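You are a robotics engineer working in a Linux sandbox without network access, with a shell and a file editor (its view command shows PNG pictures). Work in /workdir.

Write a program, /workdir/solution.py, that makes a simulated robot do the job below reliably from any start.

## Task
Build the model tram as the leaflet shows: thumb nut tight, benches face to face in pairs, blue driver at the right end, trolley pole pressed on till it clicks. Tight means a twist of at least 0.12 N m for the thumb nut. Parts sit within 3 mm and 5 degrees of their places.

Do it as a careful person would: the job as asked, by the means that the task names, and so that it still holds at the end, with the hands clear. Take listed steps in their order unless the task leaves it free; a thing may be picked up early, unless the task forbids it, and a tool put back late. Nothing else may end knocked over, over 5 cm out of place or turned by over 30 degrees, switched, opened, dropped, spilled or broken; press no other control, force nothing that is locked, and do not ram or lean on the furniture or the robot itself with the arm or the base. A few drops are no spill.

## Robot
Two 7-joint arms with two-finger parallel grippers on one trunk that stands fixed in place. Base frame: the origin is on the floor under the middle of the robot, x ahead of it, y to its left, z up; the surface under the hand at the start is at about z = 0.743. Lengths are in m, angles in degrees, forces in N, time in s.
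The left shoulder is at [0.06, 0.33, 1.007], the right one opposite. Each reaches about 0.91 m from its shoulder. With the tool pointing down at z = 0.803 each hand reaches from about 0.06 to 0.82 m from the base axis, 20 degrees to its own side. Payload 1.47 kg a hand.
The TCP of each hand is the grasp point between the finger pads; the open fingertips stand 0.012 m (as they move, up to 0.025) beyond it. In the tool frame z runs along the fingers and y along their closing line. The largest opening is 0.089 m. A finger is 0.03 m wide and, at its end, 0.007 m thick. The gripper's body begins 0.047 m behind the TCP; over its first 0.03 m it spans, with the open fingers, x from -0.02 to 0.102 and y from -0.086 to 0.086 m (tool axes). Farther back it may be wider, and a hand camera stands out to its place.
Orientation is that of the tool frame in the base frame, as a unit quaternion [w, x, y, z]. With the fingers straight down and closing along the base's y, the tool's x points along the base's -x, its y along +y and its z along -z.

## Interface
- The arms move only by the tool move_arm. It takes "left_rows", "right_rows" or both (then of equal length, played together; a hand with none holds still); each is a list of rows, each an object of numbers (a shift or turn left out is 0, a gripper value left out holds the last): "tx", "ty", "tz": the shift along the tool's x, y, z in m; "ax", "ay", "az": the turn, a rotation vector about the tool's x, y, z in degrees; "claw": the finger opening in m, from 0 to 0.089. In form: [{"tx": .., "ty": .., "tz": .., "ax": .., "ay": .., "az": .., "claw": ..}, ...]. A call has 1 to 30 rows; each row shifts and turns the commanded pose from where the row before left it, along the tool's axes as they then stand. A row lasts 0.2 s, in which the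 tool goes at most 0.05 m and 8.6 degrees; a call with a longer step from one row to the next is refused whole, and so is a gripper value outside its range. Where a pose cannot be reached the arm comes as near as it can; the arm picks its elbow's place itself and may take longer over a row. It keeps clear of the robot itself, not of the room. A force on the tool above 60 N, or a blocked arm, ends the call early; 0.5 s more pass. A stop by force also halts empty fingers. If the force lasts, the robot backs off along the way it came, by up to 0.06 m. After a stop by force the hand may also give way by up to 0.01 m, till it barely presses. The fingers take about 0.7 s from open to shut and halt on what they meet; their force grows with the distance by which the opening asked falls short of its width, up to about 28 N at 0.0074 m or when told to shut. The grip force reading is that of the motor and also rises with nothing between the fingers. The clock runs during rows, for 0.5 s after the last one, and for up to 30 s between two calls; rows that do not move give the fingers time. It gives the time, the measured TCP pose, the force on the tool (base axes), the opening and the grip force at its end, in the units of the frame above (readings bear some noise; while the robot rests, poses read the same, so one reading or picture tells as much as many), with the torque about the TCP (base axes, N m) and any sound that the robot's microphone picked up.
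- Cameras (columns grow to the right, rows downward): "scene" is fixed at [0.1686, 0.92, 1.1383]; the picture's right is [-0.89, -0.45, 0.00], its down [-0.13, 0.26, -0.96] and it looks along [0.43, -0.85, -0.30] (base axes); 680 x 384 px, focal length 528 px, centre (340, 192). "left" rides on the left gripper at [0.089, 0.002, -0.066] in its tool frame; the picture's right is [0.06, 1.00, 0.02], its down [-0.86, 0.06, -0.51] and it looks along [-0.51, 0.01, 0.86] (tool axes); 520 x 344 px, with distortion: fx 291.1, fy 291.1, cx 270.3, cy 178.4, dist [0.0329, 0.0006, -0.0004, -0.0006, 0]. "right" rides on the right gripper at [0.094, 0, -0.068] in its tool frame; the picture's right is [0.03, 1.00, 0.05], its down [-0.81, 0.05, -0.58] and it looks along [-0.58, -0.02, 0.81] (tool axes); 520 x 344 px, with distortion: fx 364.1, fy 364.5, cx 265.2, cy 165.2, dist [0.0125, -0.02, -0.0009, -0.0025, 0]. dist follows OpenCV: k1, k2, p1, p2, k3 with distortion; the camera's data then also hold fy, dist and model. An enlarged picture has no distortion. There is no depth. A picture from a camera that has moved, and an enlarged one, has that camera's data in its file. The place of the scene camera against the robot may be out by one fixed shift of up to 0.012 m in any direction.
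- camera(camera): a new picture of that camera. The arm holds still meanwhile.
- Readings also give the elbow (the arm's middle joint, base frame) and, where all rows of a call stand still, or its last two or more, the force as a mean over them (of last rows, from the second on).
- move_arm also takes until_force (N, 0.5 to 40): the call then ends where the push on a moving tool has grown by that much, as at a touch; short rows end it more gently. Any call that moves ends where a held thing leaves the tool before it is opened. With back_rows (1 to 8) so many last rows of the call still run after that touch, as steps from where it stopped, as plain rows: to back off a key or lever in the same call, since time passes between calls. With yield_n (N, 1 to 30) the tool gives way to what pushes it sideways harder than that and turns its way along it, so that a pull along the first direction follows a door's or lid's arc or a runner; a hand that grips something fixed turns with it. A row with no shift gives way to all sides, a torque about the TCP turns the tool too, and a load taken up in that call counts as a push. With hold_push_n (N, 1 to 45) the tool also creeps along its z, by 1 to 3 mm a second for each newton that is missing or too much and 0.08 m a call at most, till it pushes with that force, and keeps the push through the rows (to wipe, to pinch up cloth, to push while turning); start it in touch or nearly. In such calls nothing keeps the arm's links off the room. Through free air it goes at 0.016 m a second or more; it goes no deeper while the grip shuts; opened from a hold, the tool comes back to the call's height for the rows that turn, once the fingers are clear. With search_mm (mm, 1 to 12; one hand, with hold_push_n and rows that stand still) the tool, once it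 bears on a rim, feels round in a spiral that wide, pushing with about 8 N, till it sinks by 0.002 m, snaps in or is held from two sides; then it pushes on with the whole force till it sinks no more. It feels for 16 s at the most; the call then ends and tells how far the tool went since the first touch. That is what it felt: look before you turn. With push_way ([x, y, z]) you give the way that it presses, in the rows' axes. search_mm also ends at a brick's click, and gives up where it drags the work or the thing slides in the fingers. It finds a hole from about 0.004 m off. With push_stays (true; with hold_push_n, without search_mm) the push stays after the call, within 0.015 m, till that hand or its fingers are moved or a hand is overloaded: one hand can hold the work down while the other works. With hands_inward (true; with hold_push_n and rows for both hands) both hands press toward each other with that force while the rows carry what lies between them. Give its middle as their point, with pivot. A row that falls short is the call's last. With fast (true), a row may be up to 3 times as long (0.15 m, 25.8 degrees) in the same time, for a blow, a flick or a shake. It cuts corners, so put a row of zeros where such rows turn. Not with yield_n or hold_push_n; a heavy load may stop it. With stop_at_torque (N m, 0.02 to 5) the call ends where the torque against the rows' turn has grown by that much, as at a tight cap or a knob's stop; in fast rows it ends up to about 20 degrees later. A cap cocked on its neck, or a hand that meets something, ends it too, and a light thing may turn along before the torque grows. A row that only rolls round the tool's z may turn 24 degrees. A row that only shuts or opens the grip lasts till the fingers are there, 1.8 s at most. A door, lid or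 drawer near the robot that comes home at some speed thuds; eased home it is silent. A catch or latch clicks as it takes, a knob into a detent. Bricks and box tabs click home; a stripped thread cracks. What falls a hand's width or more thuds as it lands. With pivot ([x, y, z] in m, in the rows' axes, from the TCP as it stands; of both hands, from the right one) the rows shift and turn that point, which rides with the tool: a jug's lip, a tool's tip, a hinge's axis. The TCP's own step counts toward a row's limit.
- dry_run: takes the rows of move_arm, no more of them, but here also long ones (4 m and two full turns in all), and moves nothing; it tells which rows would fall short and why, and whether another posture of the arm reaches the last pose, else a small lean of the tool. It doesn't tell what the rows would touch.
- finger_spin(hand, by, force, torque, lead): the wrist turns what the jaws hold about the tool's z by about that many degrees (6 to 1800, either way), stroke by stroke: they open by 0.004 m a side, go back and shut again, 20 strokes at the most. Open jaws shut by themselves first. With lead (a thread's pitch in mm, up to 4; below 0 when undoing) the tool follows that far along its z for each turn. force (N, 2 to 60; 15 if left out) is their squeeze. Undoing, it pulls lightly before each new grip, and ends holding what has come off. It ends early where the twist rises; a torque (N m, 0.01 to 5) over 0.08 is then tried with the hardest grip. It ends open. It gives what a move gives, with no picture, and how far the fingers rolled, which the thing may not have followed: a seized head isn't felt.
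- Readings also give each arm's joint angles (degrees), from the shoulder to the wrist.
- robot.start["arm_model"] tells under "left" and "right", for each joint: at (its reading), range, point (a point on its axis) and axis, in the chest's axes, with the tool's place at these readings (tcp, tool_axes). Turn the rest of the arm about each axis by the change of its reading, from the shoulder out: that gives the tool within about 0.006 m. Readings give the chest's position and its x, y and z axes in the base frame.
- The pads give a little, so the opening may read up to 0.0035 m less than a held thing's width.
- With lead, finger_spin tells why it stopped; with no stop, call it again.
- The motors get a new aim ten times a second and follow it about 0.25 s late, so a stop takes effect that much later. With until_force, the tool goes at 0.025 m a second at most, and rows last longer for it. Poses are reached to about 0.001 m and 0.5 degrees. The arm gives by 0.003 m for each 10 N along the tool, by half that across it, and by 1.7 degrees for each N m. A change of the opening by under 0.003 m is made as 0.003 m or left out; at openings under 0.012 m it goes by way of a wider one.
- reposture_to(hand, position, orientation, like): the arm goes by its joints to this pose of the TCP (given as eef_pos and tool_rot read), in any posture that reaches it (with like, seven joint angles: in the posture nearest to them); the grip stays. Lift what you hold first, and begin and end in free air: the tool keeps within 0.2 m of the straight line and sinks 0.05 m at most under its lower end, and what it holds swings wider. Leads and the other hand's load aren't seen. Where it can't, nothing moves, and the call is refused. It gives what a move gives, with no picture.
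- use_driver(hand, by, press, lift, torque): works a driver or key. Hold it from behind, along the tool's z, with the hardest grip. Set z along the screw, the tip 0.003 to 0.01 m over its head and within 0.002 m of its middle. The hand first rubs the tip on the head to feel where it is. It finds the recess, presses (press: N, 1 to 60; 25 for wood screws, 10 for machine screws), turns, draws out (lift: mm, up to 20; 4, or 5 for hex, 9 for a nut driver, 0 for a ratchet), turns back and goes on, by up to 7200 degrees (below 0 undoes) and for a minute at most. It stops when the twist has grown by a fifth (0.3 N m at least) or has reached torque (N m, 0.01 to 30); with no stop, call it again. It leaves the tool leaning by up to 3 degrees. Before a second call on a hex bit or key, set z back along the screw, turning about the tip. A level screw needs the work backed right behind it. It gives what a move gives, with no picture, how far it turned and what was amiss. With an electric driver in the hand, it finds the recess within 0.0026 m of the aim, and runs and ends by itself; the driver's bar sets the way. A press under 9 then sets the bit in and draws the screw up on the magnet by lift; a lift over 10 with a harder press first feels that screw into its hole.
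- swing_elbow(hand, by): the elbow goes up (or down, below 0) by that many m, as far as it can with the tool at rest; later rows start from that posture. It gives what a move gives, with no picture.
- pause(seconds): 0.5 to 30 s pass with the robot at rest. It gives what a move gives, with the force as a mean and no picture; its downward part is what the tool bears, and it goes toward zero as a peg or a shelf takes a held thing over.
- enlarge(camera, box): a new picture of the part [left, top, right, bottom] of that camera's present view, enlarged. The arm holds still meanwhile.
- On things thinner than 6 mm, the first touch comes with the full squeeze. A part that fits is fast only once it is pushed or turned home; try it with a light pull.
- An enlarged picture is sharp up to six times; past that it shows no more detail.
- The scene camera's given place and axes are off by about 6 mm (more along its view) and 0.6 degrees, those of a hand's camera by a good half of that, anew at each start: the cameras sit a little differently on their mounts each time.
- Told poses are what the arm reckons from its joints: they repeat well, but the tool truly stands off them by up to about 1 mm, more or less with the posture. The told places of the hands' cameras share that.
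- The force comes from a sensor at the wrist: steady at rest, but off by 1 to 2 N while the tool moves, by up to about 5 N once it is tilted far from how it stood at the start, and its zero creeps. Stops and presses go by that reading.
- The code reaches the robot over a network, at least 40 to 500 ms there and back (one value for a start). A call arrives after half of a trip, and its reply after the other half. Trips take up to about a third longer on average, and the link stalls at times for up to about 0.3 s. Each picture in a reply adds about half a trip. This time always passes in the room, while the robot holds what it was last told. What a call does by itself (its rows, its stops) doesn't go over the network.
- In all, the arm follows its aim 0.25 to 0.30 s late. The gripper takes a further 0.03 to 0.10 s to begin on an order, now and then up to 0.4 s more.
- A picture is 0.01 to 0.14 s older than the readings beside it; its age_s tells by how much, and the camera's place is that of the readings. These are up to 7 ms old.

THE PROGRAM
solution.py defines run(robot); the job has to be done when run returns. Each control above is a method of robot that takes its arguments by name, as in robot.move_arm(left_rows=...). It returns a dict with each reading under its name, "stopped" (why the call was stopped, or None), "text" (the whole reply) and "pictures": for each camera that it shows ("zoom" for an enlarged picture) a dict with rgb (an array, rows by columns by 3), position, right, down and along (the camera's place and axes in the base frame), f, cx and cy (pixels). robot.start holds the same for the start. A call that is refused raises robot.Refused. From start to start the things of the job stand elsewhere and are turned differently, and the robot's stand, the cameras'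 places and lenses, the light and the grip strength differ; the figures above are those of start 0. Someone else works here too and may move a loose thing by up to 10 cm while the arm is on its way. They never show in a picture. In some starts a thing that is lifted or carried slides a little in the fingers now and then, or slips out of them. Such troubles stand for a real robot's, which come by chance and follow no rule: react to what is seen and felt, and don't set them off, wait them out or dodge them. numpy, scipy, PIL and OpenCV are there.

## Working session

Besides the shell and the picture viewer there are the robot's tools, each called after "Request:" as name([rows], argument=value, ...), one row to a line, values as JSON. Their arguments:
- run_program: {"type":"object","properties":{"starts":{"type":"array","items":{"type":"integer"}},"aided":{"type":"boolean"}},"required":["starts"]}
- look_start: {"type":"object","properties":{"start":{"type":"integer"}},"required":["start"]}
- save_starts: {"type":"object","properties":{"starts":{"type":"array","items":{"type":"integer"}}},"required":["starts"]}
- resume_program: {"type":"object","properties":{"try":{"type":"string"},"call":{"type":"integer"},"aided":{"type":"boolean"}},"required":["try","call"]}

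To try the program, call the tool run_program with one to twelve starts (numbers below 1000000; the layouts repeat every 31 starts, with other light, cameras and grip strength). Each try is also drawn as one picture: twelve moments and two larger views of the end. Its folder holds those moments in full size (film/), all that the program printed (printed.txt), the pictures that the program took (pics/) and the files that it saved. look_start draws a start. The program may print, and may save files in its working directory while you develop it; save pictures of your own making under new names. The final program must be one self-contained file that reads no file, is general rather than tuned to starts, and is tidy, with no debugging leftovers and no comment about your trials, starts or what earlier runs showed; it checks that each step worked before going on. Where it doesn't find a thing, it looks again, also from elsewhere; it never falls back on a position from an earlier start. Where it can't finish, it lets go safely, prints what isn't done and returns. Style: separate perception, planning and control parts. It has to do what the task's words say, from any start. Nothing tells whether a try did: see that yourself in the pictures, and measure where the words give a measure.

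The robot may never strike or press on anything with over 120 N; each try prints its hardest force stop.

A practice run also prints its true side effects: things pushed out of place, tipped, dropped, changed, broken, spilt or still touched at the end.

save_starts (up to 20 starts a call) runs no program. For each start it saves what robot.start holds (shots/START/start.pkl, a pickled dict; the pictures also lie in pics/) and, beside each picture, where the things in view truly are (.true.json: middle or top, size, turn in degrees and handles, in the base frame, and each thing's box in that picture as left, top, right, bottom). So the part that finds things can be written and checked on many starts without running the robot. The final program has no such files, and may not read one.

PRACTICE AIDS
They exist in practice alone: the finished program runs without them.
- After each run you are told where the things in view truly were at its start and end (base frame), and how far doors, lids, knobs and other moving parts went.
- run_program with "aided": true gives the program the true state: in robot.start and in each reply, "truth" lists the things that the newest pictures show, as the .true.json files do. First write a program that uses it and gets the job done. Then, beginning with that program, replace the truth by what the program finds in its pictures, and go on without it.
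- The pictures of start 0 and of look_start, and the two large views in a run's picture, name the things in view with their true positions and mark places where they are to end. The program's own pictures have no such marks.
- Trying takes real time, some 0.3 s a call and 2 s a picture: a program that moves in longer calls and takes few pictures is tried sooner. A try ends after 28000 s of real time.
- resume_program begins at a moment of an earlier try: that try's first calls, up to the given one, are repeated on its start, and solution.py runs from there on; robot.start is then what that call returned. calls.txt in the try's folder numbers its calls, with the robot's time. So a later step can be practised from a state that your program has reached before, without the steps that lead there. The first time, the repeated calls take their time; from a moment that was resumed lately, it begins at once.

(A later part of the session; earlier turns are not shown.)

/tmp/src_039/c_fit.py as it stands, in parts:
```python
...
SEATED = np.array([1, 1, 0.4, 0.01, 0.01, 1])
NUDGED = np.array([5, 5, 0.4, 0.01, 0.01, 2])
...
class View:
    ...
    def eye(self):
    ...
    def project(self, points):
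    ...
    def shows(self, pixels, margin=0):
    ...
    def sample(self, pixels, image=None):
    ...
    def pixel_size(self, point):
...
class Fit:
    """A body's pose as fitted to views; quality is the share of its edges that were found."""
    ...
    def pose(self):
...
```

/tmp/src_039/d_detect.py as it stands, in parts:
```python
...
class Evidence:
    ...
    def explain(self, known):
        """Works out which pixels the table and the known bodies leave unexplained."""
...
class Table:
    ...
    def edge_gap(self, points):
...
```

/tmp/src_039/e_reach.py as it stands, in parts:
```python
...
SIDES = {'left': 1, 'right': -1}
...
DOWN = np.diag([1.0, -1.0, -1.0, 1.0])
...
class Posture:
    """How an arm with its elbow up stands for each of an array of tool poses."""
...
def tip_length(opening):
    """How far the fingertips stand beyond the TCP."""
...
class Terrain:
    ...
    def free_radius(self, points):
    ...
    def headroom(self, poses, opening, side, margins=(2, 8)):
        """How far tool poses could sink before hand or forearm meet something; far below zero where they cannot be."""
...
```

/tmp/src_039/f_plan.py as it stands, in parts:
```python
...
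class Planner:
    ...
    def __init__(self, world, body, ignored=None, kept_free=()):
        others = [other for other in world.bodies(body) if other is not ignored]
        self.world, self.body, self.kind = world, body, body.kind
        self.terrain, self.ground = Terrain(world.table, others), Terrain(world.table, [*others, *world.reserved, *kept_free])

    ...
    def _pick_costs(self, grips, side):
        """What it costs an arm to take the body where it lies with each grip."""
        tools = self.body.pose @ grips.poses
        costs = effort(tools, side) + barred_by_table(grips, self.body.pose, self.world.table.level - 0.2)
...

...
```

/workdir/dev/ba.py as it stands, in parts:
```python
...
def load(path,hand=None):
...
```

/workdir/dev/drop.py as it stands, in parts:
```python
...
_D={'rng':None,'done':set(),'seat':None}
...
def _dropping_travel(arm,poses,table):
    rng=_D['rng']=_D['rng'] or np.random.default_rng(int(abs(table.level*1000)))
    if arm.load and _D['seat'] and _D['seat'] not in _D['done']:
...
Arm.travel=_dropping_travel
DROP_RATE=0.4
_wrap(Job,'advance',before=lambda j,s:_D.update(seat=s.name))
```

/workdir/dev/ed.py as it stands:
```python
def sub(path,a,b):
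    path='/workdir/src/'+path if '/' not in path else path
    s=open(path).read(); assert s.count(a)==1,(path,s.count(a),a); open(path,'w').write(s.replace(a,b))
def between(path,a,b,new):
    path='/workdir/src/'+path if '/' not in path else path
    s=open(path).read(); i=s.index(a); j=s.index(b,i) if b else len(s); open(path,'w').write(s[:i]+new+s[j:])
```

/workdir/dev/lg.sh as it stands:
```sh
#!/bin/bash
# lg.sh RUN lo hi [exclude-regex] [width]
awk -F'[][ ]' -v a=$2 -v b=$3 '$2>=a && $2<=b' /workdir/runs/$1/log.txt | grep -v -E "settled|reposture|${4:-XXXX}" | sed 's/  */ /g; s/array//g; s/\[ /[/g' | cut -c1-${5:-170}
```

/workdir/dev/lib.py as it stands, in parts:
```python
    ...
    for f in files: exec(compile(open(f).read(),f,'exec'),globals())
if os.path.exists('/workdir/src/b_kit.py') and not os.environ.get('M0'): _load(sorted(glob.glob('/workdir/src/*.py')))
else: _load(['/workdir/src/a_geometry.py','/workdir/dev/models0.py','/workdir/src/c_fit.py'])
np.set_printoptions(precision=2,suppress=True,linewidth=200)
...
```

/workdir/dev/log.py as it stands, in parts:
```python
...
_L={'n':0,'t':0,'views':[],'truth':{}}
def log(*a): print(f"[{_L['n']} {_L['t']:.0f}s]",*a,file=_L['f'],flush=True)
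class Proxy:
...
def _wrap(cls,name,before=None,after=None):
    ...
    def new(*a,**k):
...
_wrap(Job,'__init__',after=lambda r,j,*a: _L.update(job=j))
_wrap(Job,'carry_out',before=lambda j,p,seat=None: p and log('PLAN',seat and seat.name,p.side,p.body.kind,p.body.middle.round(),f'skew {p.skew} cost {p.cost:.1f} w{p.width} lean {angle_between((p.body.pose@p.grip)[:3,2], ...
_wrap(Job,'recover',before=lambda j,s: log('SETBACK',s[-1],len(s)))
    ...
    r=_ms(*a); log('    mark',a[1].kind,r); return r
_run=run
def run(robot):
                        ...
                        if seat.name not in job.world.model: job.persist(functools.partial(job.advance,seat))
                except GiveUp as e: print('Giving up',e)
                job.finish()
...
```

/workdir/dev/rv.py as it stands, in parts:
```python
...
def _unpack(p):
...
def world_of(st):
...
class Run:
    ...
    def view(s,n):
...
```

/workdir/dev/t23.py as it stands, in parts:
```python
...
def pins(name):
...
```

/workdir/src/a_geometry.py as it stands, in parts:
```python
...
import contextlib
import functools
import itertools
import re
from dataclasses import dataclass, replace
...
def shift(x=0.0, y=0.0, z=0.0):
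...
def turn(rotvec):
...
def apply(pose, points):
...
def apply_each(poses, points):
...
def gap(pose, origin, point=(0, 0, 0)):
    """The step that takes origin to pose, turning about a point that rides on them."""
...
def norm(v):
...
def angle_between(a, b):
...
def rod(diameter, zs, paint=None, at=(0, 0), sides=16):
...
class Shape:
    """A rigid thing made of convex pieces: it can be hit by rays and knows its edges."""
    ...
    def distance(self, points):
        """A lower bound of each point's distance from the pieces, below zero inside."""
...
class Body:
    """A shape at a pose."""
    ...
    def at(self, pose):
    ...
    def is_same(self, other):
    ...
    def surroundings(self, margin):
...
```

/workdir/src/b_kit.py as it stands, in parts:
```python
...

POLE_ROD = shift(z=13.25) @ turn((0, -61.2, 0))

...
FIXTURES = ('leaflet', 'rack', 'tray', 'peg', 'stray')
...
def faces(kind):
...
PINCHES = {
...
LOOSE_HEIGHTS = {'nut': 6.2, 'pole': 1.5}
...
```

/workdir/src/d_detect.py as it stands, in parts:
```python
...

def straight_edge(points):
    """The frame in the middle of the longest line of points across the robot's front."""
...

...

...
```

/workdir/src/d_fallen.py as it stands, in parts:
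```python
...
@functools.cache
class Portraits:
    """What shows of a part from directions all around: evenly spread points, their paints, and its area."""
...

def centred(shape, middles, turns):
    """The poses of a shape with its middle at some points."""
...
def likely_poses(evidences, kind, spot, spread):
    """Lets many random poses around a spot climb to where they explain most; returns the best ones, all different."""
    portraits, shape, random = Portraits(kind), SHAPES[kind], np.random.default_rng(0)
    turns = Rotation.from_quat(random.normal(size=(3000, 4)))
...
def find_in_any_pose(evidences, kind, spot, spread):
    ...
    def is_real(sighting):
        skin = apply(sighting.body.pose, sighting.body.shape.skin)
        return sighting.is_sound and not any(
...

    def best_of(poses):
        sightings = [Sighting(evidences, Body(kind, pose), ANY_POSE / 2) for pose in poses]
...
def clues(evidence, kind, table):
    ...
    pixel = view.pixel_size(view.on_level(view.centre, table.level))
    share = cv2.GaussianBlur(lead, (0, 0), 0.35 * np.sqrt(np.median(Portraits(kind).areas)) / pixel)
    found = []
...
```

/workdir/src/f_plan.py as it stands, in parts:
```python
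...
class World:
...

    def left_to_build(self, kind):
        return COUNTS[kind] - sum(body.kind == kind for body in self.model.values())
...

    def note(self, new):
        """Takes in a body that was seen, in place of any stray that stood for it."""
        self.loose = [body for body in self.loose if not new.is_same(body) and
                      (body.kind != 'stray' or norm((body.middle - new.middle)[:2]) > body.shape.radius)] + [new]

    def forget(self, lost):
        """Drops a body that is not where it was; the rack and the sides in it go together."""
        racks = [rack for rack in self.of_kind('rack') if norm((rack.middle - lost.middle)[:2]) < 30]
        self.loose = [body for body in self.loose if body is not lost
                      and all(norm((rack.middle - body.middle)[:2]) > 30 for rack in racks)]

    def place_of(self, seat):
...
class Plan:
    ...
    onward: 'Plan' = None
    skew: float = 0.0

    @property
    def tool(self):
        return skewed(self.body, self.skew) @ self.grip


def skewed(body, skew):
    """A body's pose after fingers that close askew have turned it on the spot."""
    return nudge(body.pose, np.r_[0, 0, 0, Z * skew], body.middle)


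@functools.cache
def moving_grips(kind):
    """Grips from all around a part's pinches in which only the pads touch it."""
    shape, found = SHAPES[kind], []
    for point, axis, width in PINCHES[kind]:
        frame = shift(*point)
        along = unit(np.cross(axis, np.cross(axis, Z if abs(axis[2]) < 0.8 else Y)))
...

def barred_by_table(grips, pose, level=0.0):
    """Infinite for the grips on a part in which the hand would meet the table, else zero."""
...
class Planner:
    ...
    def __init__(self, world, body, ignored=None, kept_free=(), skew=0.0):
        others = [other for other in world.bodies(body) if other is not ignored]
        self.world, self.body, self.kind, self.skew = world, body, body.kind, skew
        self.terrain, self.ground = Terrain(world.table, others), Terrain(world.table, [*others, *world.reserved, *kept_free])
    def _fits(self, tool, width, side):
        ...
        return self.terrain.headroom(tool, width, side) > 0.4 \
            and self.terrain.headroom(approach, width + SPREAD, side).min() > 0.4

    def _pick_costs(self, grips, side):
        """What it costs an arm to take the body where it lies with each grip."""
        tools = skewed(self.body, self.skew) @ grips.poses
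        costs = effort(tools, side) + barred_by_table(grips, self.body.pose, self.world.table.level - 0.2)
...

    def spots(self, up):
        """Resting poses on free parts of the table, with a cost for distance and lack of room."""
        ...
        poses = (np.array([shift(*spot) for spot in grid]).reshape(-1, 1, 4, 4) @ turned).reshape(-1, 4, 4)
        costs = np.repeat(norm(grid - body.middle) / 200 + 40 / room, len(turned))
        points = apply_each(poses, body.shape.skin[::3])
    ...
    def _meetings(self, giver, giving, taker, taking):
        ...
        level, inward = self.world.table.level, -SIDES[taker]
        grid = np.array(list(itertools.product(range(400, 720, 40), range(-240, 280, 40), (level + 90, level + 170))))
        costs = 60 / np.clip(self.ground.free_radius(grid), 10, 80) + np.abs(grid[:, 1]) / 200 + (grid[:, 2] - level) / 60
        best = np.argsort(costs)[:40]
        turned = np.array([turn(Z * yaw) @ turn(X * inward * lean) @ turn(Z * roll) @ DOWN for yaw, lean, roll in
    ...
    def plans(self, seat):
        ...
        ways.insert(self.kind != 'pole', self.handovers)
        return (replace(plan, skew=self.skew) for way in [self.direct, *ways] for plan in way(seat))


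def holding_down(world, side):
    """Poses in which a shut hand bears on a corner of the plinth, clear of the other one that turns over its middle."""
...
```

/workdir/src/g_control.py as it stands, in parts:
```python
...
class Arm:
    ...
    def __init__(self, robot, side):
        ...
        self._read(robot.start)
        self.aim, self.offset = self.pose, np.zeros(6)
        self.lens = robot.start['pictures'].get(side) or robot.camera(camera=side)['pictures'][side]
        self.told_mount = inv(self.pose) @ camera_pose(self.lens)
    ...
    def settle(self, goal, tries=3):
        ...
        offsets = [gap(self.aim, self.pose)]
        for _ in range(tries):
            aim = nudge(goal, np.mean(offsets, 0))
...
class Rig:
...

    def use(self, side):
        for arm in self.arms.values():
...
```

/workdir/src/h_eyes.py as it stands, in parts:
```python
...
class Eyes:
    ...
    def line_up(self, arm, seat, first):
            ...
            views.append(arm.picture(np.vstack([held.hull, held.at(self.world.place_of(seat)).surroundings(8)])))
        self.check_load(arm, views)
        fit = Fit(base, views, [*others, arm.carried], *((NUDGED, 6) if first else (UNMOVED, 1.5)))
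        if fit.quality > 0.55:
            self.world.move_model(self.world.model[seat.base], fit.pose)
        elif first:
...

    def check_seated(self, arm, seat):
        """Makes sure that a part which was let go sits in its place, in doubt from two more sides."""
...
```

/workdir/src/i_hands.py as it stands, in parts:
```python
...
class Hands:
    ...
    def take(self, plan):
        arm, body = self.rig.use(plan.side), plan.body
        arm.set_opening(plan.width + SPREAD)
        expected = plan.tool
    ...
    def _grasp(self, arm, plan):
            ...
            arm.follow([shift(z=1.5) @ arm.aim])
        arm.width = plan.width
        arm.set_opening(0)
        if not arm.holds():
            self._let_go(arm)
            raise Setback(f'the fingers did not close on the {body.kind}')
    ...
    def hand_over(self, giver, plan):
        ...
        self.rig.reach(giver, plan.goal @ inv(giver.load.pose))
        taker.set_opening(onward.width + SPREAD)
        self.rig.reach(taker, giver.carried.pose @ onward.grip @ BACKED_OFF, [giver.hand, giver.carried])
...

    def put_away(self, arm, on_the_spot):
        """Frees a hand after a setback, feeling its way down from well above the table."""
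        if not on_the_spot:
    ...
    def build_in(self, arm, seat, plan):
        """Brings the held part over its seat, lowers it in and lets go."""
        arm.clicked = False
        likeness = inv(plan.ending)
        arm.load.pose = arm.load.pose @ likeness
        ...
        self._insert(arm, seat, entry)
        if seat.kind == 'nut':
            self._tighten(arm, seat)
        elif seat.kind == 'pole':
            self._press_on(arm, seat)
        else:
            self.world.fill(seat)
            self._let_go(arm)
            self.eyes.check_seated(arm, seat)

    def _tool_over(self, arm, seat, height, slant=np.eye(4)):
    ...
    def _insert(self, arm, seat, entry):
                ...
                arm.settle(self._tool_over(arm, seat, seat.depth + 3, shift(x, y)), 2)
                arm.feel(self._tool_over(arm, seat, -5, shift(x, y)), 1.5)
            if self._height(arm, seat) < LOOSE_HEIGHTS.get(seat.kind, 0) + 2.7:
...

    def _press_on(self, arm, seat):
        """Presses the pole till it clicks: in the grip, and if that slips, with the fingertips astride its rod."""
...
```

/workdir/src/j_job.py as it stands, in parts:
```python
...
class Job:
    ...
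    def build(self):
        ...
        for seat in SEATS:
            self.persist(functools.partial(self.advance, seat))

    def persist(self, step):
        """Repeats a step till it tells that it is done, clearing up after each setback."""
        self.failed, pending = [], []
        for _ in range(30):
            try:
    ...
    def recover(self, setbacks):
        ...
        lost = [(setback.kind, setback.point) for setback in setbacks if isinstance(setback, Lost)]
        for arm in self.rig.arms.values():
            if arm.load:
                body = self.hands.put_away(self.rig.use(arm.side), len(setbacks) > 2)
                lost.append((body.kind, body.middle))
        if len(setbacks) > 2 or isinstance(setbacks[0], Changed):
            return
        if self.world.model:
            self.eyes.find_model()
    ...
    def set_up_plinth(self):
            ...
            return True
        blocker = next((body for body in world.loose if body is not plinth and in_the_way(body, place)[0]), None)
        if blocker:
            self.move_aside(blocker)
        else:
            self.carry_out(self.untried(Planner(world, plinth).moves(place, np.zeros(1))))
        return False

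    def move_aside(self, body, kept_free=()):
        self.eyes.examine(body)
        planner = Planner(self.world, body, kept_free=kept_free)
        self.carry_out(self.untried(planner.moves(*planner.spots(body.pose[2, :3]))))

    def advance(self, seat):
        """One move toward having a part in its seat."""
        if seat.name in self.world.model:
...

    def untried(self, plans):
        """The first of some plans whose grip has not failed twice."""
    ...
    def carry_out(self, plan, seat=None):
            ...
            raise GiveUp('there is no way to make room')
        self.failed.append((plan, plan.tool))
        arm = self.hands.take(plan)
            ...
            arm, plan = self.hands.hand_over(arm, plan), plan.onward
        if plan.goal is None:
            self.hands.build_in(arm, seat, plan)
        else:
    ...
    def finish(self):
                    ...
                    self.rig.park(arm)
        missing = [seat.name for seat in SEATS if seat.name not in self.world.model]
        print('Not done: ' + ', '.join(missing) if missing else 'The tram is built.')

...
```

```bash
cd /workdir/dev; sed -n 1,27p ../src/a_geometry.py; cat > /tmp/e.py <<'E'
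from ed import *
sub('a_geometry.py','''    @property
    def middle(self):
        return apply(self.pose, self.shape.middle)
''','''    def penetrates(self, other):
        """Whether more of it lies inside another body than errors of fitting explain."""
        return (other.shape.distance(apply(inv(other.pose) @ self.pose, self.shape.skin)) < -1.2).mean() > 0.03

    @property
    def middle(self):
        return apply(self.pose, self.shape.middle)
''')
sub('a_geometry.py','import functools\n','import functools\nimport heapq\n')
between('d_fallen.py','''        skin = apply(sighting.body.pose''','''    def best_of''','''        parts = [other for other in evidences[0].known if other.kind not in FIXTURES]
        return sighting.is_sound and not any(sighting.body.is_same(part) or sighting.body.penetrates(part) for part in parts)

''')
sub('d_fallen.py','''@functools.cache
class Portraits:''','class Portraits:')
sub('d_fallen.py','''def centred(shape''','''@functools.cache
def portraits_of(kind):
    return Portraits(kind)


def centred(shape''')
sub('d_fallen.py','portraits, shape, random = Portraits(kind)','portraits, shape, random = portraits_of(kind)')
sub('d_fallen.py','np.median(Portraits(kind).areas)','np.median(portraits_of(kind).areas)')
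between('f_plan.py','    def note(self','    def forget','''    def note(self, new):
        """Takes in a body that was seen, in place of any stray or smaller part that stood for it."""
        def stood_for_it(body):
            if body.kind == 'stray':
                return norm((body.middle - new.middle)[:2]) < body.shape.radius
            are_parts = body.kind not in FIXTURES and new.kind not in FIXTURES
            return new.is_same(body) or are_parts and body.shape.radius < new.shape.radius and body.penetrates(new)

        self.loose = [body for body in self.loose if not stood_for_it(body)] + [new]

''')
sub('f_plan.py','''    def left_to_build(self''','''    def movable(self):
        return [body for body in self.loose if body.kind not in FIXTURES]

    def is_on_model(self, body):
        plinth = self.model['plinth']
        return (np.abs(apply(inv(plinth.pose), body.hull)[:, :2]) < plinth.shape.high[:2] - 2).all(1).any()

    def left_to_build(self''')
sub('f_plan.py','''    @property
    def tool(self):
        return skewed(self.body, self.skew) @ self.grip
''','''    @property
    def tool(self):
        return skewed(self.body, self.skew) @ self.grip

    @property
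    def opening(self):
        return self.width + spread_for(self.skew)


def spread_for(skew):
    """How much wider than a part the fingers open to get around it."""
    return SPREAD + abs(skew) / 2
''')
sub('f_plan.py','self.terrain.headroom(approach, width + SPREAD, side).min() > 0.4','self.terrain.headroom(approach, width + spread_for(self.skew), side).min() > 0.4')
sub('i_hands.py','arm.set_opening(plan.width + SPREAD)','arm.set_opening(plan.opening)')
sub('i_hands.py','taker.set_opening(onward.width + SPREAD)','taker.set_opening(onward.opening)')
sub('f_plan.py','''def barred_by_table(''','''def edge_costs(table, points):
    """The cost of handling a part where it could roll off the table."""
    return 6 * np.clip(1 - table.edge_gap(points) / 220, 0, 1)


def barred_by_table(''')
sub('f_plan.py','norm(grid - body.middle) / 200 + 40 / room, len(turned))','norm(grid - body.middle) / 200 + 40 / room + edge_costs(table, grid), len(turned))')
sub('f_plan.py','''        grid = np.array(list(itertools.product(range(400, 720, 40), range(-240, 280, 40), (level + 90, level + 170))))
        costs = 60 / np.clip(self.ground.free_radius(grid), 10, 80) + np.abs(grid[:, 1]) / 200 + (grid[:, 2] - level) / 60
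''','''        grid = np.array(list(itertools.product(range(400, 760, 40), range(-240, 280, 40), (level + 90, level + 170))))
        costs = 60 / np.clip(self.ground.free_radius(grid), 10, 80) + edge_costs(self.world.table, grid) \\
            + np.abs(grid[:, 1]) / 200 + (grid[:, 2] - level) / 60
''')
sub('f_plan.py','''def holding_down(''','''def moves_aside(world, body, kept_free=(), skew=0.0):
    """Plans that put a part on a free spot, lying as it does now if it rests on the table."""
    planner, is_aloft = Planner(world, body, kept_free=kept_free, skew=skew), world.model and world.is_on_model(body)
    ups = faces(body.kind) if is_aloft else [body.pose[2, :3]]
    return (replace(plan, skew=skew) for up in ups for plan in planner.moves(*planner.spots(up)))


def next_moves(world, seat):
    """Plans toward filling a seat, in the order of preference; what fell on the model is dealt with first."""
    def plans(body, ignored=None, skew=0.0):
        return Planner(world, body, ignored, skew=skew).plans(seat) if body.kind == seat.kind else moves_aside(world, body, skew=skew)

    def clearings(body):
        kept_free = [Body('stray', shift(*body.middle), Shape([rod(320, 1, 'wood')]))]
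        for other in sorted(world.movable(), key=lambda other: norm(other.middle - body.middle))[1:6]:
            if any(plans(body, other)):
                yield from moves_aside(world, other, kept_free)

    for bodies in (list(filter(world.is_on_model, world.movable())), world.of_kind(seat.kind)):
        yield from heapq.merge(*map(plans, bodies), key=lambda plan: plan.cost)
        for body in bodies:
            yield from itertools.chain(clearings(body), plans(body, skew=18), plans(body, skew=-18))


def holding_down(''')
between('j_job.py','''        blocker = next(''','''    def untried(''','''        blocker = next((body for body in world.loose if body is not plinth and in_the_way(body, place)[0]), None)
        self.carry_out(moves_aside(world, blocker) if blocker else Planner(world, plinth).moves(place, np.zeros(1)))
        return False

    def advance(self, seat):
        """One move toward having a part in its seat."""
        if seat.name in self.world.model:
            self.eyes.check_seated(self.rig.nearest(self.world.place_of(seat)[:3, 3]), seat)
        else:
            self.find(seat.kind)
            self.carry_out(next_moves(self.world, seat), seat)
        return seat.name in self.world.model

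''')
between('j_job.py','    def untried(','''        self.failed.append(''','''    def failures(self, plan):
        return sum(old.side == plan.side and norm(gap(tool, plan.tool)) < 12 for old, tool in self.failed)

    def carry_out(self, plans, seat=None):
        """Follows the first of some plans whose grip has not failed twice, once its part has been looked at."""
        plan = next((plan for plan in plans if self.failures(plan) < 2), None)
        if not plan:
            raise GiveUp(f'there is no way to get at the {seat.name if seat else "plinth"}')
        if plan.body.examined:
            self.move(plan, seat)
        else:
            self.eyes.examine(plan.body)

    def move(self, plan, seat):
''')
sub('/workdir/dev/log.py',"_wrap(Job,'carry_out',before","_wrap(Job,'move',before")
sub('/workdir/dev/drop.py',"np.random.default_rng(int(abs(table.level*1000)))","(_D['seat'] and np.random.default_rng(int(abs(table.level*1000))))")
# pole yaw
sub('d_detect.py','''def straight_edge(''','''def swivelled(view, pole):
    """The pole's pose, turned about its round base till its rod lies on what shows as brass."""
    poses = np.array([pole.pose @ turn(Z * angle) for angle in np.arange(-20, 20, 0.25)])
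    pixels = view.project(apply_each(poses @ POLE_ROD, np.outer(range(6, 66), Z)))
    red, _, blue = np.moveaxis(np.log(view.soft + 4), -1, 0)
    brass = cv2.GaussianBlur(np.clip(5 * (red - blue) - 1, 0, 1), (0, 0), 0.8 / view.pixel_size(pole.middle))
    sums = view.sample(pixels, brass)[:, view.shows(pixels, 6).all(0)].sum(1)
    return poses[sums.argmax()] if sums.max() > 2 + np.median(sums) else pole.pose


def straight_edge(''')
sub('h_eyes.py','''        self.check_load(arm, views)
        fit = Fit(base''','''        self.check_load(arm, views)
        if seat.kind == 'pole':
            arm.load.pose = inv(arm.pose) @ swivelled(views[-1], arm.carried)
        fit = Fit(base''')
E
python3 - < /tmp/e.py; cat > t26.py <<'E'
from rv import *
def show(p): return p and f"{p.side} {p.body.kind} {p.body.middle.round()} skew {p.skew} c{p.cost:.1f} w{p.width} lean {angle_between(p.tool[:3,2],-Z):.0f} "+('seat' if p.goal is None else f"{'hand' if p.onward else 'to'} {p.goal[:3,3].round()} {p.goal[2,:3].round(1)}")
for a in sys.argv[1:]:
    name,n=a.split(':'); R=Run(name); n=int(n); w=world_of(R.states[n] if n in R.states else R.meta[n]['state']); seat=[s for s in SEATS if s.name not in w.model][0]; t=time.time()
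    print(a,seat.name,[(b.kind,b.middle.round(),b.pose[2,:3].round(2)) for b in w.movable() if w.is_on_model(b)],'->',show(next(next_moves(w,seat),None)),f'{time.time()-t:.0f}s')
E
python3 t26.py 043_start14:508 043_start16:1115 043_start17:848 043_start18:1313 043_start15:1157
```

```text
"""Builds the model tram of the leaflet with two arms and their hand cameras.

Lengths are in mm and angles in degrees; poses are 4 x 4 matrices in the base frame.
The parts: geometry, the kit's shapes, perception, planning, control, and the job itself.
"""
import contextlib
import functools
import itertools
import re
from dataclasses import dataclass, replace

import cv2
import numpy as np
from numpy.linalg import inv
from scipy.ndimage import maximum_filter1d
from scipy.optimize import least_squares
from scipy.spatial import ConvexHull
from scipy.spatial.transform import Rotation


# ======================================================================================
# Geometry
# ======================================================================================

X, Y, Z = np.eye(3)


043_start14:508 bench 3 [('bench', array([529., 128., 804.]), array([-0.57, -0.69,  0.44]))] -> left bench [713.  52. 756.] skew 0.0 c1.0 w24 lean 0 seat 27s
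043_start16:1115 trolley pole [] -> left pole [ 560. -321.  751.] skew 0.0 c14.1 w2.3 lean 38 hand [722. 140. 813.] [-0.2  0.6  0.8] 3s
043_start17:848 far side [] -> right side [441. 200. 743.] skew 0.0 c8.7 w56 lean 0 hand [ 560. -237.  783.] [ 0.  -0.6  0.8] 4s
043_start18:1313 trolley pole [] -> right pole [ 600. -440.  748.] skew 0.0 c14.0 w2.3 lean 38 hand [724. 100. 811.] [-0.4  0.5  0.8] 2s
043_start15:1157 trolley pole [] -> right pole [ 561. -320.  746.] skew 0.0 c13.7 w2.3 lean 38 hand [715. -19. 808.] [-0.2 -0.6  0.8] 1s
```

```bash
cd /workdir/dev; cat > /tmp/e.py <<'E'
from ed import *
between('f_plan.py','''    skew: float = 0.0''','''@functools.cache
def moving_grips''','''    is_rough: bool = False

    @property
    def tool(self):
        return self.body.pose @ self.grip


''')
sub('f_plan.py','''@functools.cache
def seating_grips''','''def rough_grips(body):
    """Grips from above across whatever a part shows there; it turns in the fingers as they close."""
    axes, found = np.array([axis for _, axis, _ in PINCHES[body.kind]]), []
    for yaw, lean, aside in itertools.product(range(0, 360, 15), (0, -25, 25), (0, -9, 9)):
        frame = inv(body.pose) @ shift(*body.middle) @ turn(Z * yaw) @ turn(Y * lean) @ DOWN @ shift(aside)
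        points = apply(inv(frame), body.shape.skin)
        between = points[np.abs(points[:, 0]) < 16]
        low, high = between.min(0), between.max(0)
        width, askew = np.ceil(high[1] - low[1]) - 5, np.sqrt(1.001 - (axes @ frame[:3, 1]) ** 2).min()
        for share in (0.35, 0.5, 0.65, 0.8) if width < 70 else ():
            depth = min(30, share * (high[2] - low[2]))
            grip = frame @ shift(0, (low[1] + high[1]) / 2, low[2] + depth - tip_length(0.7 * width))
            found.append((grip, max(width, 2), 8 * askew + 3 / share + abs(aside) / 6))
    return Grips(*map(np.array, zip(*found)))


@functools.cache
def seating_grips''')
sub('f_plan.py','kept_free=(), skew=0.0):\n        others','kept_free=()):\n        others')
sub('f_plan.py','self.world, self.body, self.kind, self.skew = world, body, body.kind, skew','self.world, self.body, self.kind = world, body, body.kind')
sub('f_plan.py','width + spread_for(self.skew), side','width + SPREAD, side')
sub('f_plan.py','tools = skewed(self.body, self.skew) @ grips.poses','tools = self.body.pose @ grips.poses')
sub('f_plan.py','(replace(plan, skew=self.skew) for way in','(plan for way in')
sub('f_plan.py','''    def spots(self, up):''','''    def rough_picks(self):
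        grips, plans = rough_grips(self.body), []
        for side in SIDES:
            costs = grips.costs + self._pick_costs(grips, side)
            plans += [Plan(costs[k], side, self.body, grips.poses[k], grips.widths[k], is_rough=True) for k in cheapest(costs, 20)]
        return by_cost(plans)

    def spots(self, up):''')
between('f_plan.py','def moves_aside(','def holding_down(','''def moves_aside(world, body, kept_free=()):
    """Plans that put a part on some free spot."""
    planner = Planner(world, body, kept_free=kept_free)
    yield from planner.moves(*planner.spots(body.pose[2, :3]))
    yield from planner.rough_picks()


def next_moves(world, seat):
    """Plans toward filling a seat, in the order of preference; what fell on the model is dealt with first."""
    for body in filter(world.is_on_model, world.movable()):
        yield from Planner(world, body).plans(seat) if body.kind == seat.kind else ()
        yield from Planner(world, body).rough_picks()
    bodies = world.of_kind(seat.kind)
    yield from heapq.merge(*[Planner(world, body).plans(seat) for body in bodies], key=lambda plan: plan.cost)
    for body in bodies:
        for other in sorted(world.movable(), key=lambda other: norm(other.middle - body.middle))[1:6]:
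            if any(Planner(world, body, other).plans(seat)):
                yield from moves_aside(world, other, [Body('stray', shift(*body.middle), Shape([rod(320, 1, 'wood')]))])
        yield from Planner(world, body).rough_picks()


''')
sub('i_hands.py','arm.set_opening(plan.opening)','arm.set_opening(plan.width + SPREAD)')
sub('i_hands.py','taker.set_opening(onward.opening)','taker.set_opening(onward.width + SPREAD)')
sub('i_hands.py','''        arm.width = plan.width
        arm.set_opening(0)
''','''        arm.set_opening(0)
        arm.width = max(arm.opening, 4) if plan.is_rough else plan.width
''')
sub('j_job.py','''        if plan.goal is None:
            self.hands.build_in(arm, seat, plan)''','''        if plan.is_rough:
            self.eyes.search(plan.body.kind, self.hands.put_away(arm).middle)
        elif plan.goal is None:
            self.hands.build_in(arm, seat, plan)''')
sub('i_hands.py','''    def put_away(self, arm, on_the_spot):
        """Frees a hand after a setback, feeling its way down from well above the table."""''','''    def put_away(self, arm, on_the_spot=False):
        """Frees a hand of a part that may have turned in it, feeling its way down from well above the table."""''')
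sub('/workdir/dev/log.py',"skew {p.skew} ","")
sub('/workdir/dev/log.py',"'seat' if p.goal is None else 'handover' if p.onward","'ROUGH' if p.is_rough else 'seat' if p.goal is None else f'handover {p.goal[:3,3].round()}' if p.onward")
sub('/workdir/dev/t26.py',"skew {p.skew}","rough {p.is_rough}")
E
python3 - < /tmp/e.py; grep -n skew ../src/*.py; tail -3 ../runs/039_start11/log.txt | cut -c1-150;  tail -3 ../runs/039_start8/log.txt | cut -c1-150; python3 t26.py 043_start14:508
```

```text
../src/f_plan.py:140:        width, askew = np.ceil(high[1] - low[1]) - 5, np.sqrt(1.001 - (axes @ frame[:3, 1]) ** 2).min()
../src/f_plan.py:144:            found.append((grip, max(width, 2), 8 * askew + 3 / share + abs(aside) / 6))
../src/g_control.py:145:            if self._is_askew(table):
../src/g_control.py:152:    def _is_askew(self, table):
[544 837s]     fit <genexpr> bench q=0.84 n=353 [ 0.29 -0.28  0.29  0.   -0.    0.29]
[544 837s]     fit <genexpr> bench q=0.86 n=351 [ 0.35 -0.34  0.44  0.55 -0.03 -0.1 ]
[547 846s] END real 829 cpu 84 elbow -0.465
[635 1016s]   PIN passenger [ 505. -186.  795.] 25 (array([ 494., -164.,  782.]), array([ 1. ,  0. , -0.1])) 0.63
[635 1016s]     note passenger [ 494. -164.  782.] 172 [ 1.   0.  -0.1]
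[637 1040s] END real 1015 cpu 96 elbow -0.4961
043_start14:508 bench 3 [('bench', array([529., 128., 804.]), array([-0.57, -0.69,  0.44]))] -> left bench [529. 128. 804.] rough True c10.3 w35.0 lean 0 seat 7s
```

```bash
cd /workdir/dev; python3 - <<'E'
from rv import *
for r in ('039_start11','039_start8'):
    R=Run(r); print(r,max(R.meta),max(R.states))
E
cat build.py; cat e3.py | head -30; python3 t26.py 039_start11:544; python3 - <<'E'
from rv import *
import t26
R=Run('039_start8'); pins=pickle.load(open(R.dir+'/pins.pkl','rb')); w=world_of(R.meta[635]['state']); from rv import _unpack
b=_unpack(pins[-1][-1]); w.note(b); seat=[s for s in SEATS if s.name not in w.model][0]; print(apply(inv(w.model['plinth'].pose),b.middle),w.is_on_model(b),t26.show(next(next_moves(w,seat),None)),t26.show((Planner(w,b).rough_picks()+[None])[0]))
E
```

```text
039_start11 544 544
039_start8 635 635
import sys,glob,pickle,zlib,base64,ast,builtins,symtable
# usage: build.py [extra files appended...] [RUNDIR:N to embed saved state]
src=''.join(open(f).read() for f in sorted(glob.glob('/workdir/src/*.py')))
for f in sys.argv[1:]:
    if ':' in f:
        d,n=f.split(':'); d=glob.glob(f'/workdir/runs/{d}*')[0]; st={**{v['n']:v['state'] for v in pickle.load(open(d+'/views.pkl','rb'))},**pickle.load(open(d+'/states.pkl','rb'))}[int(n)]
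        src+=f'\nSTATE_N={n}\nSTATE={base64.b64encode(zlib.compress(pickle.dumps(st)))!r}\n'
    else: src+='\n\n'+open(f).read()
open('/workdir/solution.py','w').write(src); g={'__name__':'__main__'}; exec(compile(src,'solution.py','exec'),g); print(len(src.splitlines()),'lines')
def walk(t):
    for s in t.get_symbols():
        if t.get_name()!='top' and s.is_global() and s.is_referenced() and s.get_name() not in g and not hasattr(builtins,s.get_name()) and s.get_name() not in('STATE','STATE_N','experiment'): print('UNDEFINED',s.get_name(),'in',t.get_name())
    for c in t.get_children(): walk(c)
walk(symtable.symtable(src,'s','exec'))
def experiment(job):
    arm=job.rig.arms['left']; arm.aim=arm.pose; arm.offset=np.zeros(6); arm.load=None
    def st(): return (round(arm.roll),arm.force,arm.torque.round(3).tolist(),round(arm.pose[2,3]-z0,1),round(arm.opening,1))
    arm.set_opening(31); z0=arm.pose[2,3]; log('open',*st())
    arm.twist(-240,23); log('back',*st())
    arm.feel(shift(z=-10)@arm.aim,1); log('floor',*st()); z0=arm.pose[2,3]
    for trial in range(2):
      arm.settle(shift(z=z0+5-arm.pose[2,3])@arm.pose,2); log('unloaded',*st())
      arm.set_opening(0); log('shut',*st())
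      for F in (10,15,20):
        arm.play([{}]*10,hold_push_n=F); log('F',F,*st())
        for k in range(3):
            arm.play([{'az':1.5}]*3+[{}]*3,hold_push_n=F); log('   turned',*st())
        v=arm.picture(apply(arm.pose,np.array([(0,30,25),(0,-30,25.)]))); log([ (t['name'],t['yaw']) for t in _L['truth'] if t['name'] in('cobbled plinth','thumb nut','tram floor')])
      arm.play([{}]*10,hold_push_n=1); arm.set_opening(31); arm.aim=arm.pose; log('open',*st())
039_start11:544 bench 4 [] -> right bench [ 836. -314.  751.] rough True c10.4 w24.0 lean 25 seat 4s
[-88.34  14.56  50.29] True left passenger [ 494. -164.  782.] rough True c9.8 w36.0 lean 0 seat left passenger [ 494. -164.  782.] rough True c9.8 w36.0 lean 0 seat
```

```bash
cd /workdir; cat > dev/e3.py <<'E'
def experiment(job):
    w=job.world; seat=SEATS[-1]
    for a in job.rig.arms.values(): a.aim=a.pose; a.load=None
    w.fill(seat); pole=w.model[seat.name]
    for trial in range(2):
        views=[arm.picture(w.model['roof'].surroundings(10)) for arm in job.eyes._circle(pole.middle,260,((70,10),(-70,10)))]
        base,others=w.assembly('roof',but=pole); below=Fit(base,views,others,NUDGED,4); w.move_model(w.model['roof'],below.pose)
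        f=Fit(pole,views,w.known(pole),(3,3,.5,.01,.01,10),6); log('yaw',gap(inv(w.place_of(seat))@f.pose,np.eye(4)),[(t['name'],t.get('yaw')) for t in _L['truth'] if 'pole' in t['name'] or 'roof' in t['name']])
        if trial: break
        arm=job.rig.use('left'); arm.set_opening(38); grips,_=seating_grips('pole'); tool=f.pose@grips.poses[0]
        job.rig.reach(arm,tool@BACKED_OFF); arm.settle(tool@BACKED_OFF,1); arm.feel(tool,3); arm.set_opening(0); log('shut',arm.opening,arm.torque,arm.force)
        for k in range(5):
            arm.twist(-1.5,1.5); log('tw',arm.torque.round(3).tolist(),arm.force)
        arm.width=24; job.hands._let_go(arm)
E
python3 dev/build.py dev/log.py dev/e3.py 043_start18:1354; tail -2 runs/043_start18/calls.txt | cut -c1-100
```

```text
2927 lines
1364 2258.3 s move_arm
1365 2259.9 s move_arm
```

Request:
resume_program(try="043_start18", call=1365, aided=true)

```text
start 18: the program ran to its end; ended at 2319 s after 39 calls; force stops 0; side effects: none; picture: runs/044_start18/film.png
truly, at the start (base frame, m): cobbled plinth middle [0.721, -0.012, 0.772], turned -110.0 degrees; wheelset middle [0.456, -0.457, 0.751], turned -142.0 degrees; wheelset middle [0.834, -0.409, 0.751], turned 167.0 degrees; tram truck middle [0.519, 0.103, 0.753], turned 166.0 degrees; tram floor middle [0.577, -0.088, 0.744], turned 90.0 degrees; tram bench middle [0.498, -0.312, 0.754], turned 171.0 degrees; tram bench middle [0.452, -0.166, 0.754], turned 96.0 degrees; tram bench middle [0.718, -0.259, 0.754], turned -161.0 degrees; tram bench middle [0.607, -0.567, 0.754], turned -33.0 degrees; driver figure middle [0.649, -0.229, 0.759], turned 107.0 degrees; passenger figure middle [0.515, -0.393, 0.759], turned 144.0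 degrees; tram side middle [0.6, 0.213, 0.772], turned -93.0 degrees; tram side middle [0.644, 0.21, 0.772], turned 87.0 degrees; tram cab middle [0.727, -0.201, 0.768], turned -95.0 degrees; tram cab middle [0.897, -0.344, 0.768], turned 36.0 degrees; tram roof middle [0.734, 0.288, 0.755], turned -101.0 degrees
truly, at the end (base frame, m): cobbled plinth middle [0.596, -0.063, 0.772], turned -111.0 degrees; tram floor middle [0.597, -0.062, 0.788], turned 70.0 degrees; tram bench middle [0.616, -0.011, 0.801], turned -110.0 degrees; passenger figure middle [0.623, 0.008, 0.806], turned -138.0 degrees; tram side middle [0.617, -0.069, 0.815], turned 70.0 degrees; tram cab middle [0.564, -0.152, 0.815], turned -110.0 degrees; tram cab middle [0.629, 0.028, 0.815], turned 70.0 degrees; tram roof middle [0.597, -0.061, 0.852], turned 70.0 degrees; destination box middle [0.564, -0.149, 0.853], turned -110.0 degrees; destination box middle [0.63, 0.027, 0.853], turned 70.0 degrees; trolley pole middle [0.607, -0.037, 0.884], turned -114.0 degrees; wheel rest middle [0.531, 0.346, 0.744], turned -101.0 degrees; wall holder middle [0.622, 0.212, 0.744], turned -93.0 degrees; tram leaflet middle [0.999, 0.0, 0.883], turned -89.0 degrees
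```

```bash
cd /workdir; dev/lg.sh 044_start18 0 9999 | tail -22
```

```text
[1365 2274s] fit experiment roof q=0.85 n=1380 [-0.26 0.83 0.28 -0. 0. -0.03]
[1365 2274s] fit experiment pole q=0.83 n=452 [1.74 -0.81 0.32 -0. 0. -4.23]
[1365 2274s] yaw [0.07 0.02 0.32 0. -0. -4.23] [('tram roof', 69.0)]
[1375 2293s] shut 24.1 [-0.09 -0.14 0. ] [-0.8 0.7 -0.5]
[1376 2294s] tw [-0.07, -0.21, -0.12] [-0.7 0.6 -0.3]
[1377 2296s] tw [-0.07, -0.17, -0.32] [-1.2 0.8 1.2]
[1378 2296s] tw [-0.05, -0.15, -0.33] [-0.3 0.2 2.1]
[1379 2298s] tw [-0.07, -0.2, -0.33] [-0.4 -0.3 2.1]
[1380 2298s] tw [-0.08, -0.18, -0.32] [-1.1 0.2 2.5]
[1393 2319s] fit experiment roof q=0.85 n=1380 [-0.24 0.48 0.45 0. -0. 0.5 ]
[1393 2319s] fit experiment pole q=0.84 n=442 [1.74 -0.77 0.81 -0. 0. -4.15]
[1393 2319s] yaw [0.06 0.03 0.81 0. -0. -4.15] [('tram roof', 70.0)]
[1393 2319s] END real 51 cpu 2 elbow -0.3679
```

```bash
cd /workdir/dev; cat > /tmp/e.py <<'E'
from ed import *
sub('i_hands.py','''        if seat.kind == 'nut':
            self._tighten(arm, seat)
        elif seat.kind == 'pole':
            self._press_on(arm, seat)
        else:
            self.world.fill(seat)
            self._let_go(arm)
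            self.eyes.check_seated(arm, seat)
''','''        if seat.kind == 'nut':
            return self._tighten(arm, seat)
        self.world.fill(seat)
        self._let_go(arm)
        if seat.kind == 'pole' and not self.rig.clicked:
            self.eyes.check_heading(arm, seat)
        self.eyes.check_seated(arm, seat)
''')
sub('i_hands.py','''        arm.clicked = False
''','''        self.rig.listen()
''')
sub('i_hands.py','''                arm.feel(self._tool_over(arm, seat, -5, shift(x, y)), 1.5)''','''                arm.feel(self._tool_over(arm, seat, 3 if seat.kind == 'pole' else -5, shift(x, y)), 1.5)''')
between('i_hands.py','    def _press_on(',None,'''    def press_on(self, seat):
        """Presses the pole with the fingertips astride its rod, and tells whether it has clicked."""
        if self.rig.clicked:
            return True
        top = self.world.place_of(seat) @ shift(z=POLE_BASE_HEIGHT + tip_length(self.ASTRIDE))
        tools = np.array([top @ turn(Z * flip) @ DOWN for flip in (0, 180)])
        arms = list(self.rig.arms.values())
        costs = np.array([[Posture(tool, arm.side).strain + norm(gap(tool, arm.pose)) / 100 for tool in tools] for arm in arms])
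        which, flip = np.unravel_index(costs.argmin(), costs.shape)
        arm, tool = self.rig.use(arms[which].side), tools[flip]
        self.rig.reach(arm, tool @ BACKED_OFF)
        arm.settle(shift(z=20) @ tool, 2)
        arm.set_opening(self.ASTRIDE)
        if not arm.feel(shift(z=-8) @ tool, 1.5):
            raise Setback('the trolley pole was not felt')
        arm.press_till_click((12, 20, 28, 36, 45, 45))
        self._back_off(arm)
        return self.rig.clicked
''')
sub('b_kit.py','''POLE_ROD = shift''','''POLE_BASE_HEIGHT = 14.5
POLE_ROD = shift''')
sub('g_control.py','''    def use(self, side):''','''    @property
    def clicked(self):
        return any(arm.clicked for arm in self.arms.values())

    def listen(self):
        """Forgets the clicks heard so far."""
        for arm in self.arms.values():
            arm.clicked = False

    def use(self, side):''')
sub('h_eyes.py','''    def check_seated(self''','''    def check_heading(self, arm, seat):
        """Makes sure that the pole points along the roof; once it has clicked, it no longer turns."""
        pole = self.world.model[seat.name]
        view = arm.picture(pole.surroundings(15))
        fit = Fit(pole.at(shift(z=LOOSE_HEIGHTS['pole']) @ pole.pose), [view], self.world.known(pole), SEATED, 2)
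        found = pole.at(swivelled(view, fit.body))
        if fit.quality > 0.5 and abs(gap(found.pose, pole.pose)[5]) > 2.2:
            del self.world.model[seat.name]
            found.examined = True
            self.world.note(found)
            raise Changed(f'the {seat.name} points aside')

    def check_seated(self''')
sub('g_control.py','''        self.aim, self.offset = self.pose, np.zeros(6)
        self.lens''','''        self.home, self.aim, self.offset = self.pose, self.pose, np.zeros(6)
        self.lens''')
sub('j_job.py','''            self.persist(functools.partial(self.advance, seat))

    def persist(self, step):''','''            self.persist(functools.partial(self.advance, seat))
        self.persist(functools.partial(self.hands.press_on, SEATS[-1]), 5)

    def persist(self, step, tries=30):''')
sub('j_job.py','for _ in range(30):','for _ in range(tries):')
sub('j_job.py','''        missing = [seat.name for seat in SEATS if seat.name not in self.world.model]
''','''        for arm in self.rig.arms.values():
            with contextlib.suppress(Setback, self.robot.Refused):
                self.rig.reach(arm, arm.home)
        missing = [seat.name for seat in SEATS if seat.name not in self.world.model]
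        if missing or not self.rig.clicked:
            missing.append('pressing the trolley pole on')
''')
sub('/workdir/dev/log.py','''                except GiveUp as e''','''                    job.persist(functools.partial(job.hands.press_on,SEATS[-1]),5)
                except GiveUp as e''')
sub('/workdir/dev/log.py','''_run=run''','''_sw=swivelled
def swivelled(v,p):
    r=_sw(v,p); log('    swivel',gap(r,p.pose)[5],'to place',gap(r,_L['job'].world.place_of(SEATS[-1]))[5]); return r
_run=run''')
E
python3 - < /tmp/e.py; cd ..; sed -i 's/DROP_RATE=0.4/DROP_RATE=0.25/' dev/drop.py; head -8 dev/drop.py | tail -4; python3 dev/build.py dev/log.py dev/drop.py; cat dev/sl.py; cp -r src /tmp/src_045
```

```text
    rng=_D['rng']=_D['rng'] or (_D['seat'] and np.random.default_rng(int(abs(table.level*1000))))
    if arm.load and _D['seat'] and _D['seat'] not in _D['done']:
        _D['done'].add(_D['seat'])
        if rng.random()<DROP_RATE:
2959 lines
# very short log: one line for each plan
import sys,glob,re
for d in sorted(glob.glob(f'/workdir/runs/{sys.argv[1]}*')):
    out=[]; cur=''
    for l in open(d+'/log.txt'):
        m=re.match(r'\[(\d+) (\d+)s\] +(.*)',l)
        if not m: out.append(l.rstrip()[:150]); continue
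        n,t,s=m.groups(); s=re.sub(' +',' ',s).replace('array','').replace('[ ','[')
        if s.startswith('PLAN'):
            k=re.search(r'(left|right) (\w+) \[',s); lean=re.search(r'lean (\d+)',s)[1]
            out.append(f" |{n} {k[1][0].upper()}:{k[2][:5]}"+('' if s.endswith('seat') else '-hand' if s.endswith('handover') else f'-mv{lean}'))
        elif s.startswith('HEIGHT'):
            h=float(re.search(r' (-?\d+\.\d)\d F',s)[1])
            if h>2: out.append(f' {h:.0f}')
        elif s.startswith('< pushed'): out.append(' p'+s.split()[2])
        elif s.startswith('< dry_run'): out.append(' ~')
        elif s.startswith(('SETBACK','END','REFUSED','<','Traceback','PIN','DROPPED')): out.append(f'\n  [{n}] {s[:110]}\n')
    print(d.split('/')[-1],''.join(out).replace('\n\n','\n'))
```

```bash
cd /workdir; python3 - <<'E'
import sys; sys.path.insert(0,'dev')
from ed import *
sub('/workdir/dev/sl.py',"'-hand' if s.endswith('handover') else","'-hand' if 'handover' in s else '-ROUGH' if 'ROUGH' in s else")
sub('/workdir/dev/sl.py',"""        elif s.startswith(('SETBACK'""","""        elif s.startswith('DROPPED'): out.append(' DROP')
        elif s.startswith('swivel'): out.append(f" sw{float(s.split()[-1]):.1f}")
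        elif s.startswith('SETBACK') and 'slipped out' in s: out.append(' lost')
        elif s.startswith('<') and ('thud' in s or 'left the tool' in s or 'snap' in s): out.append(' thud' if 'thud' in s else ' snap' if 'snap' in s else ' SLIP')
        elif s.startswith('PIN'): out.append(' pin-' if 'None' in s else ' pin')
        elif s.startswith(('SETBACK'""")
E
```

```text
(no output)
```

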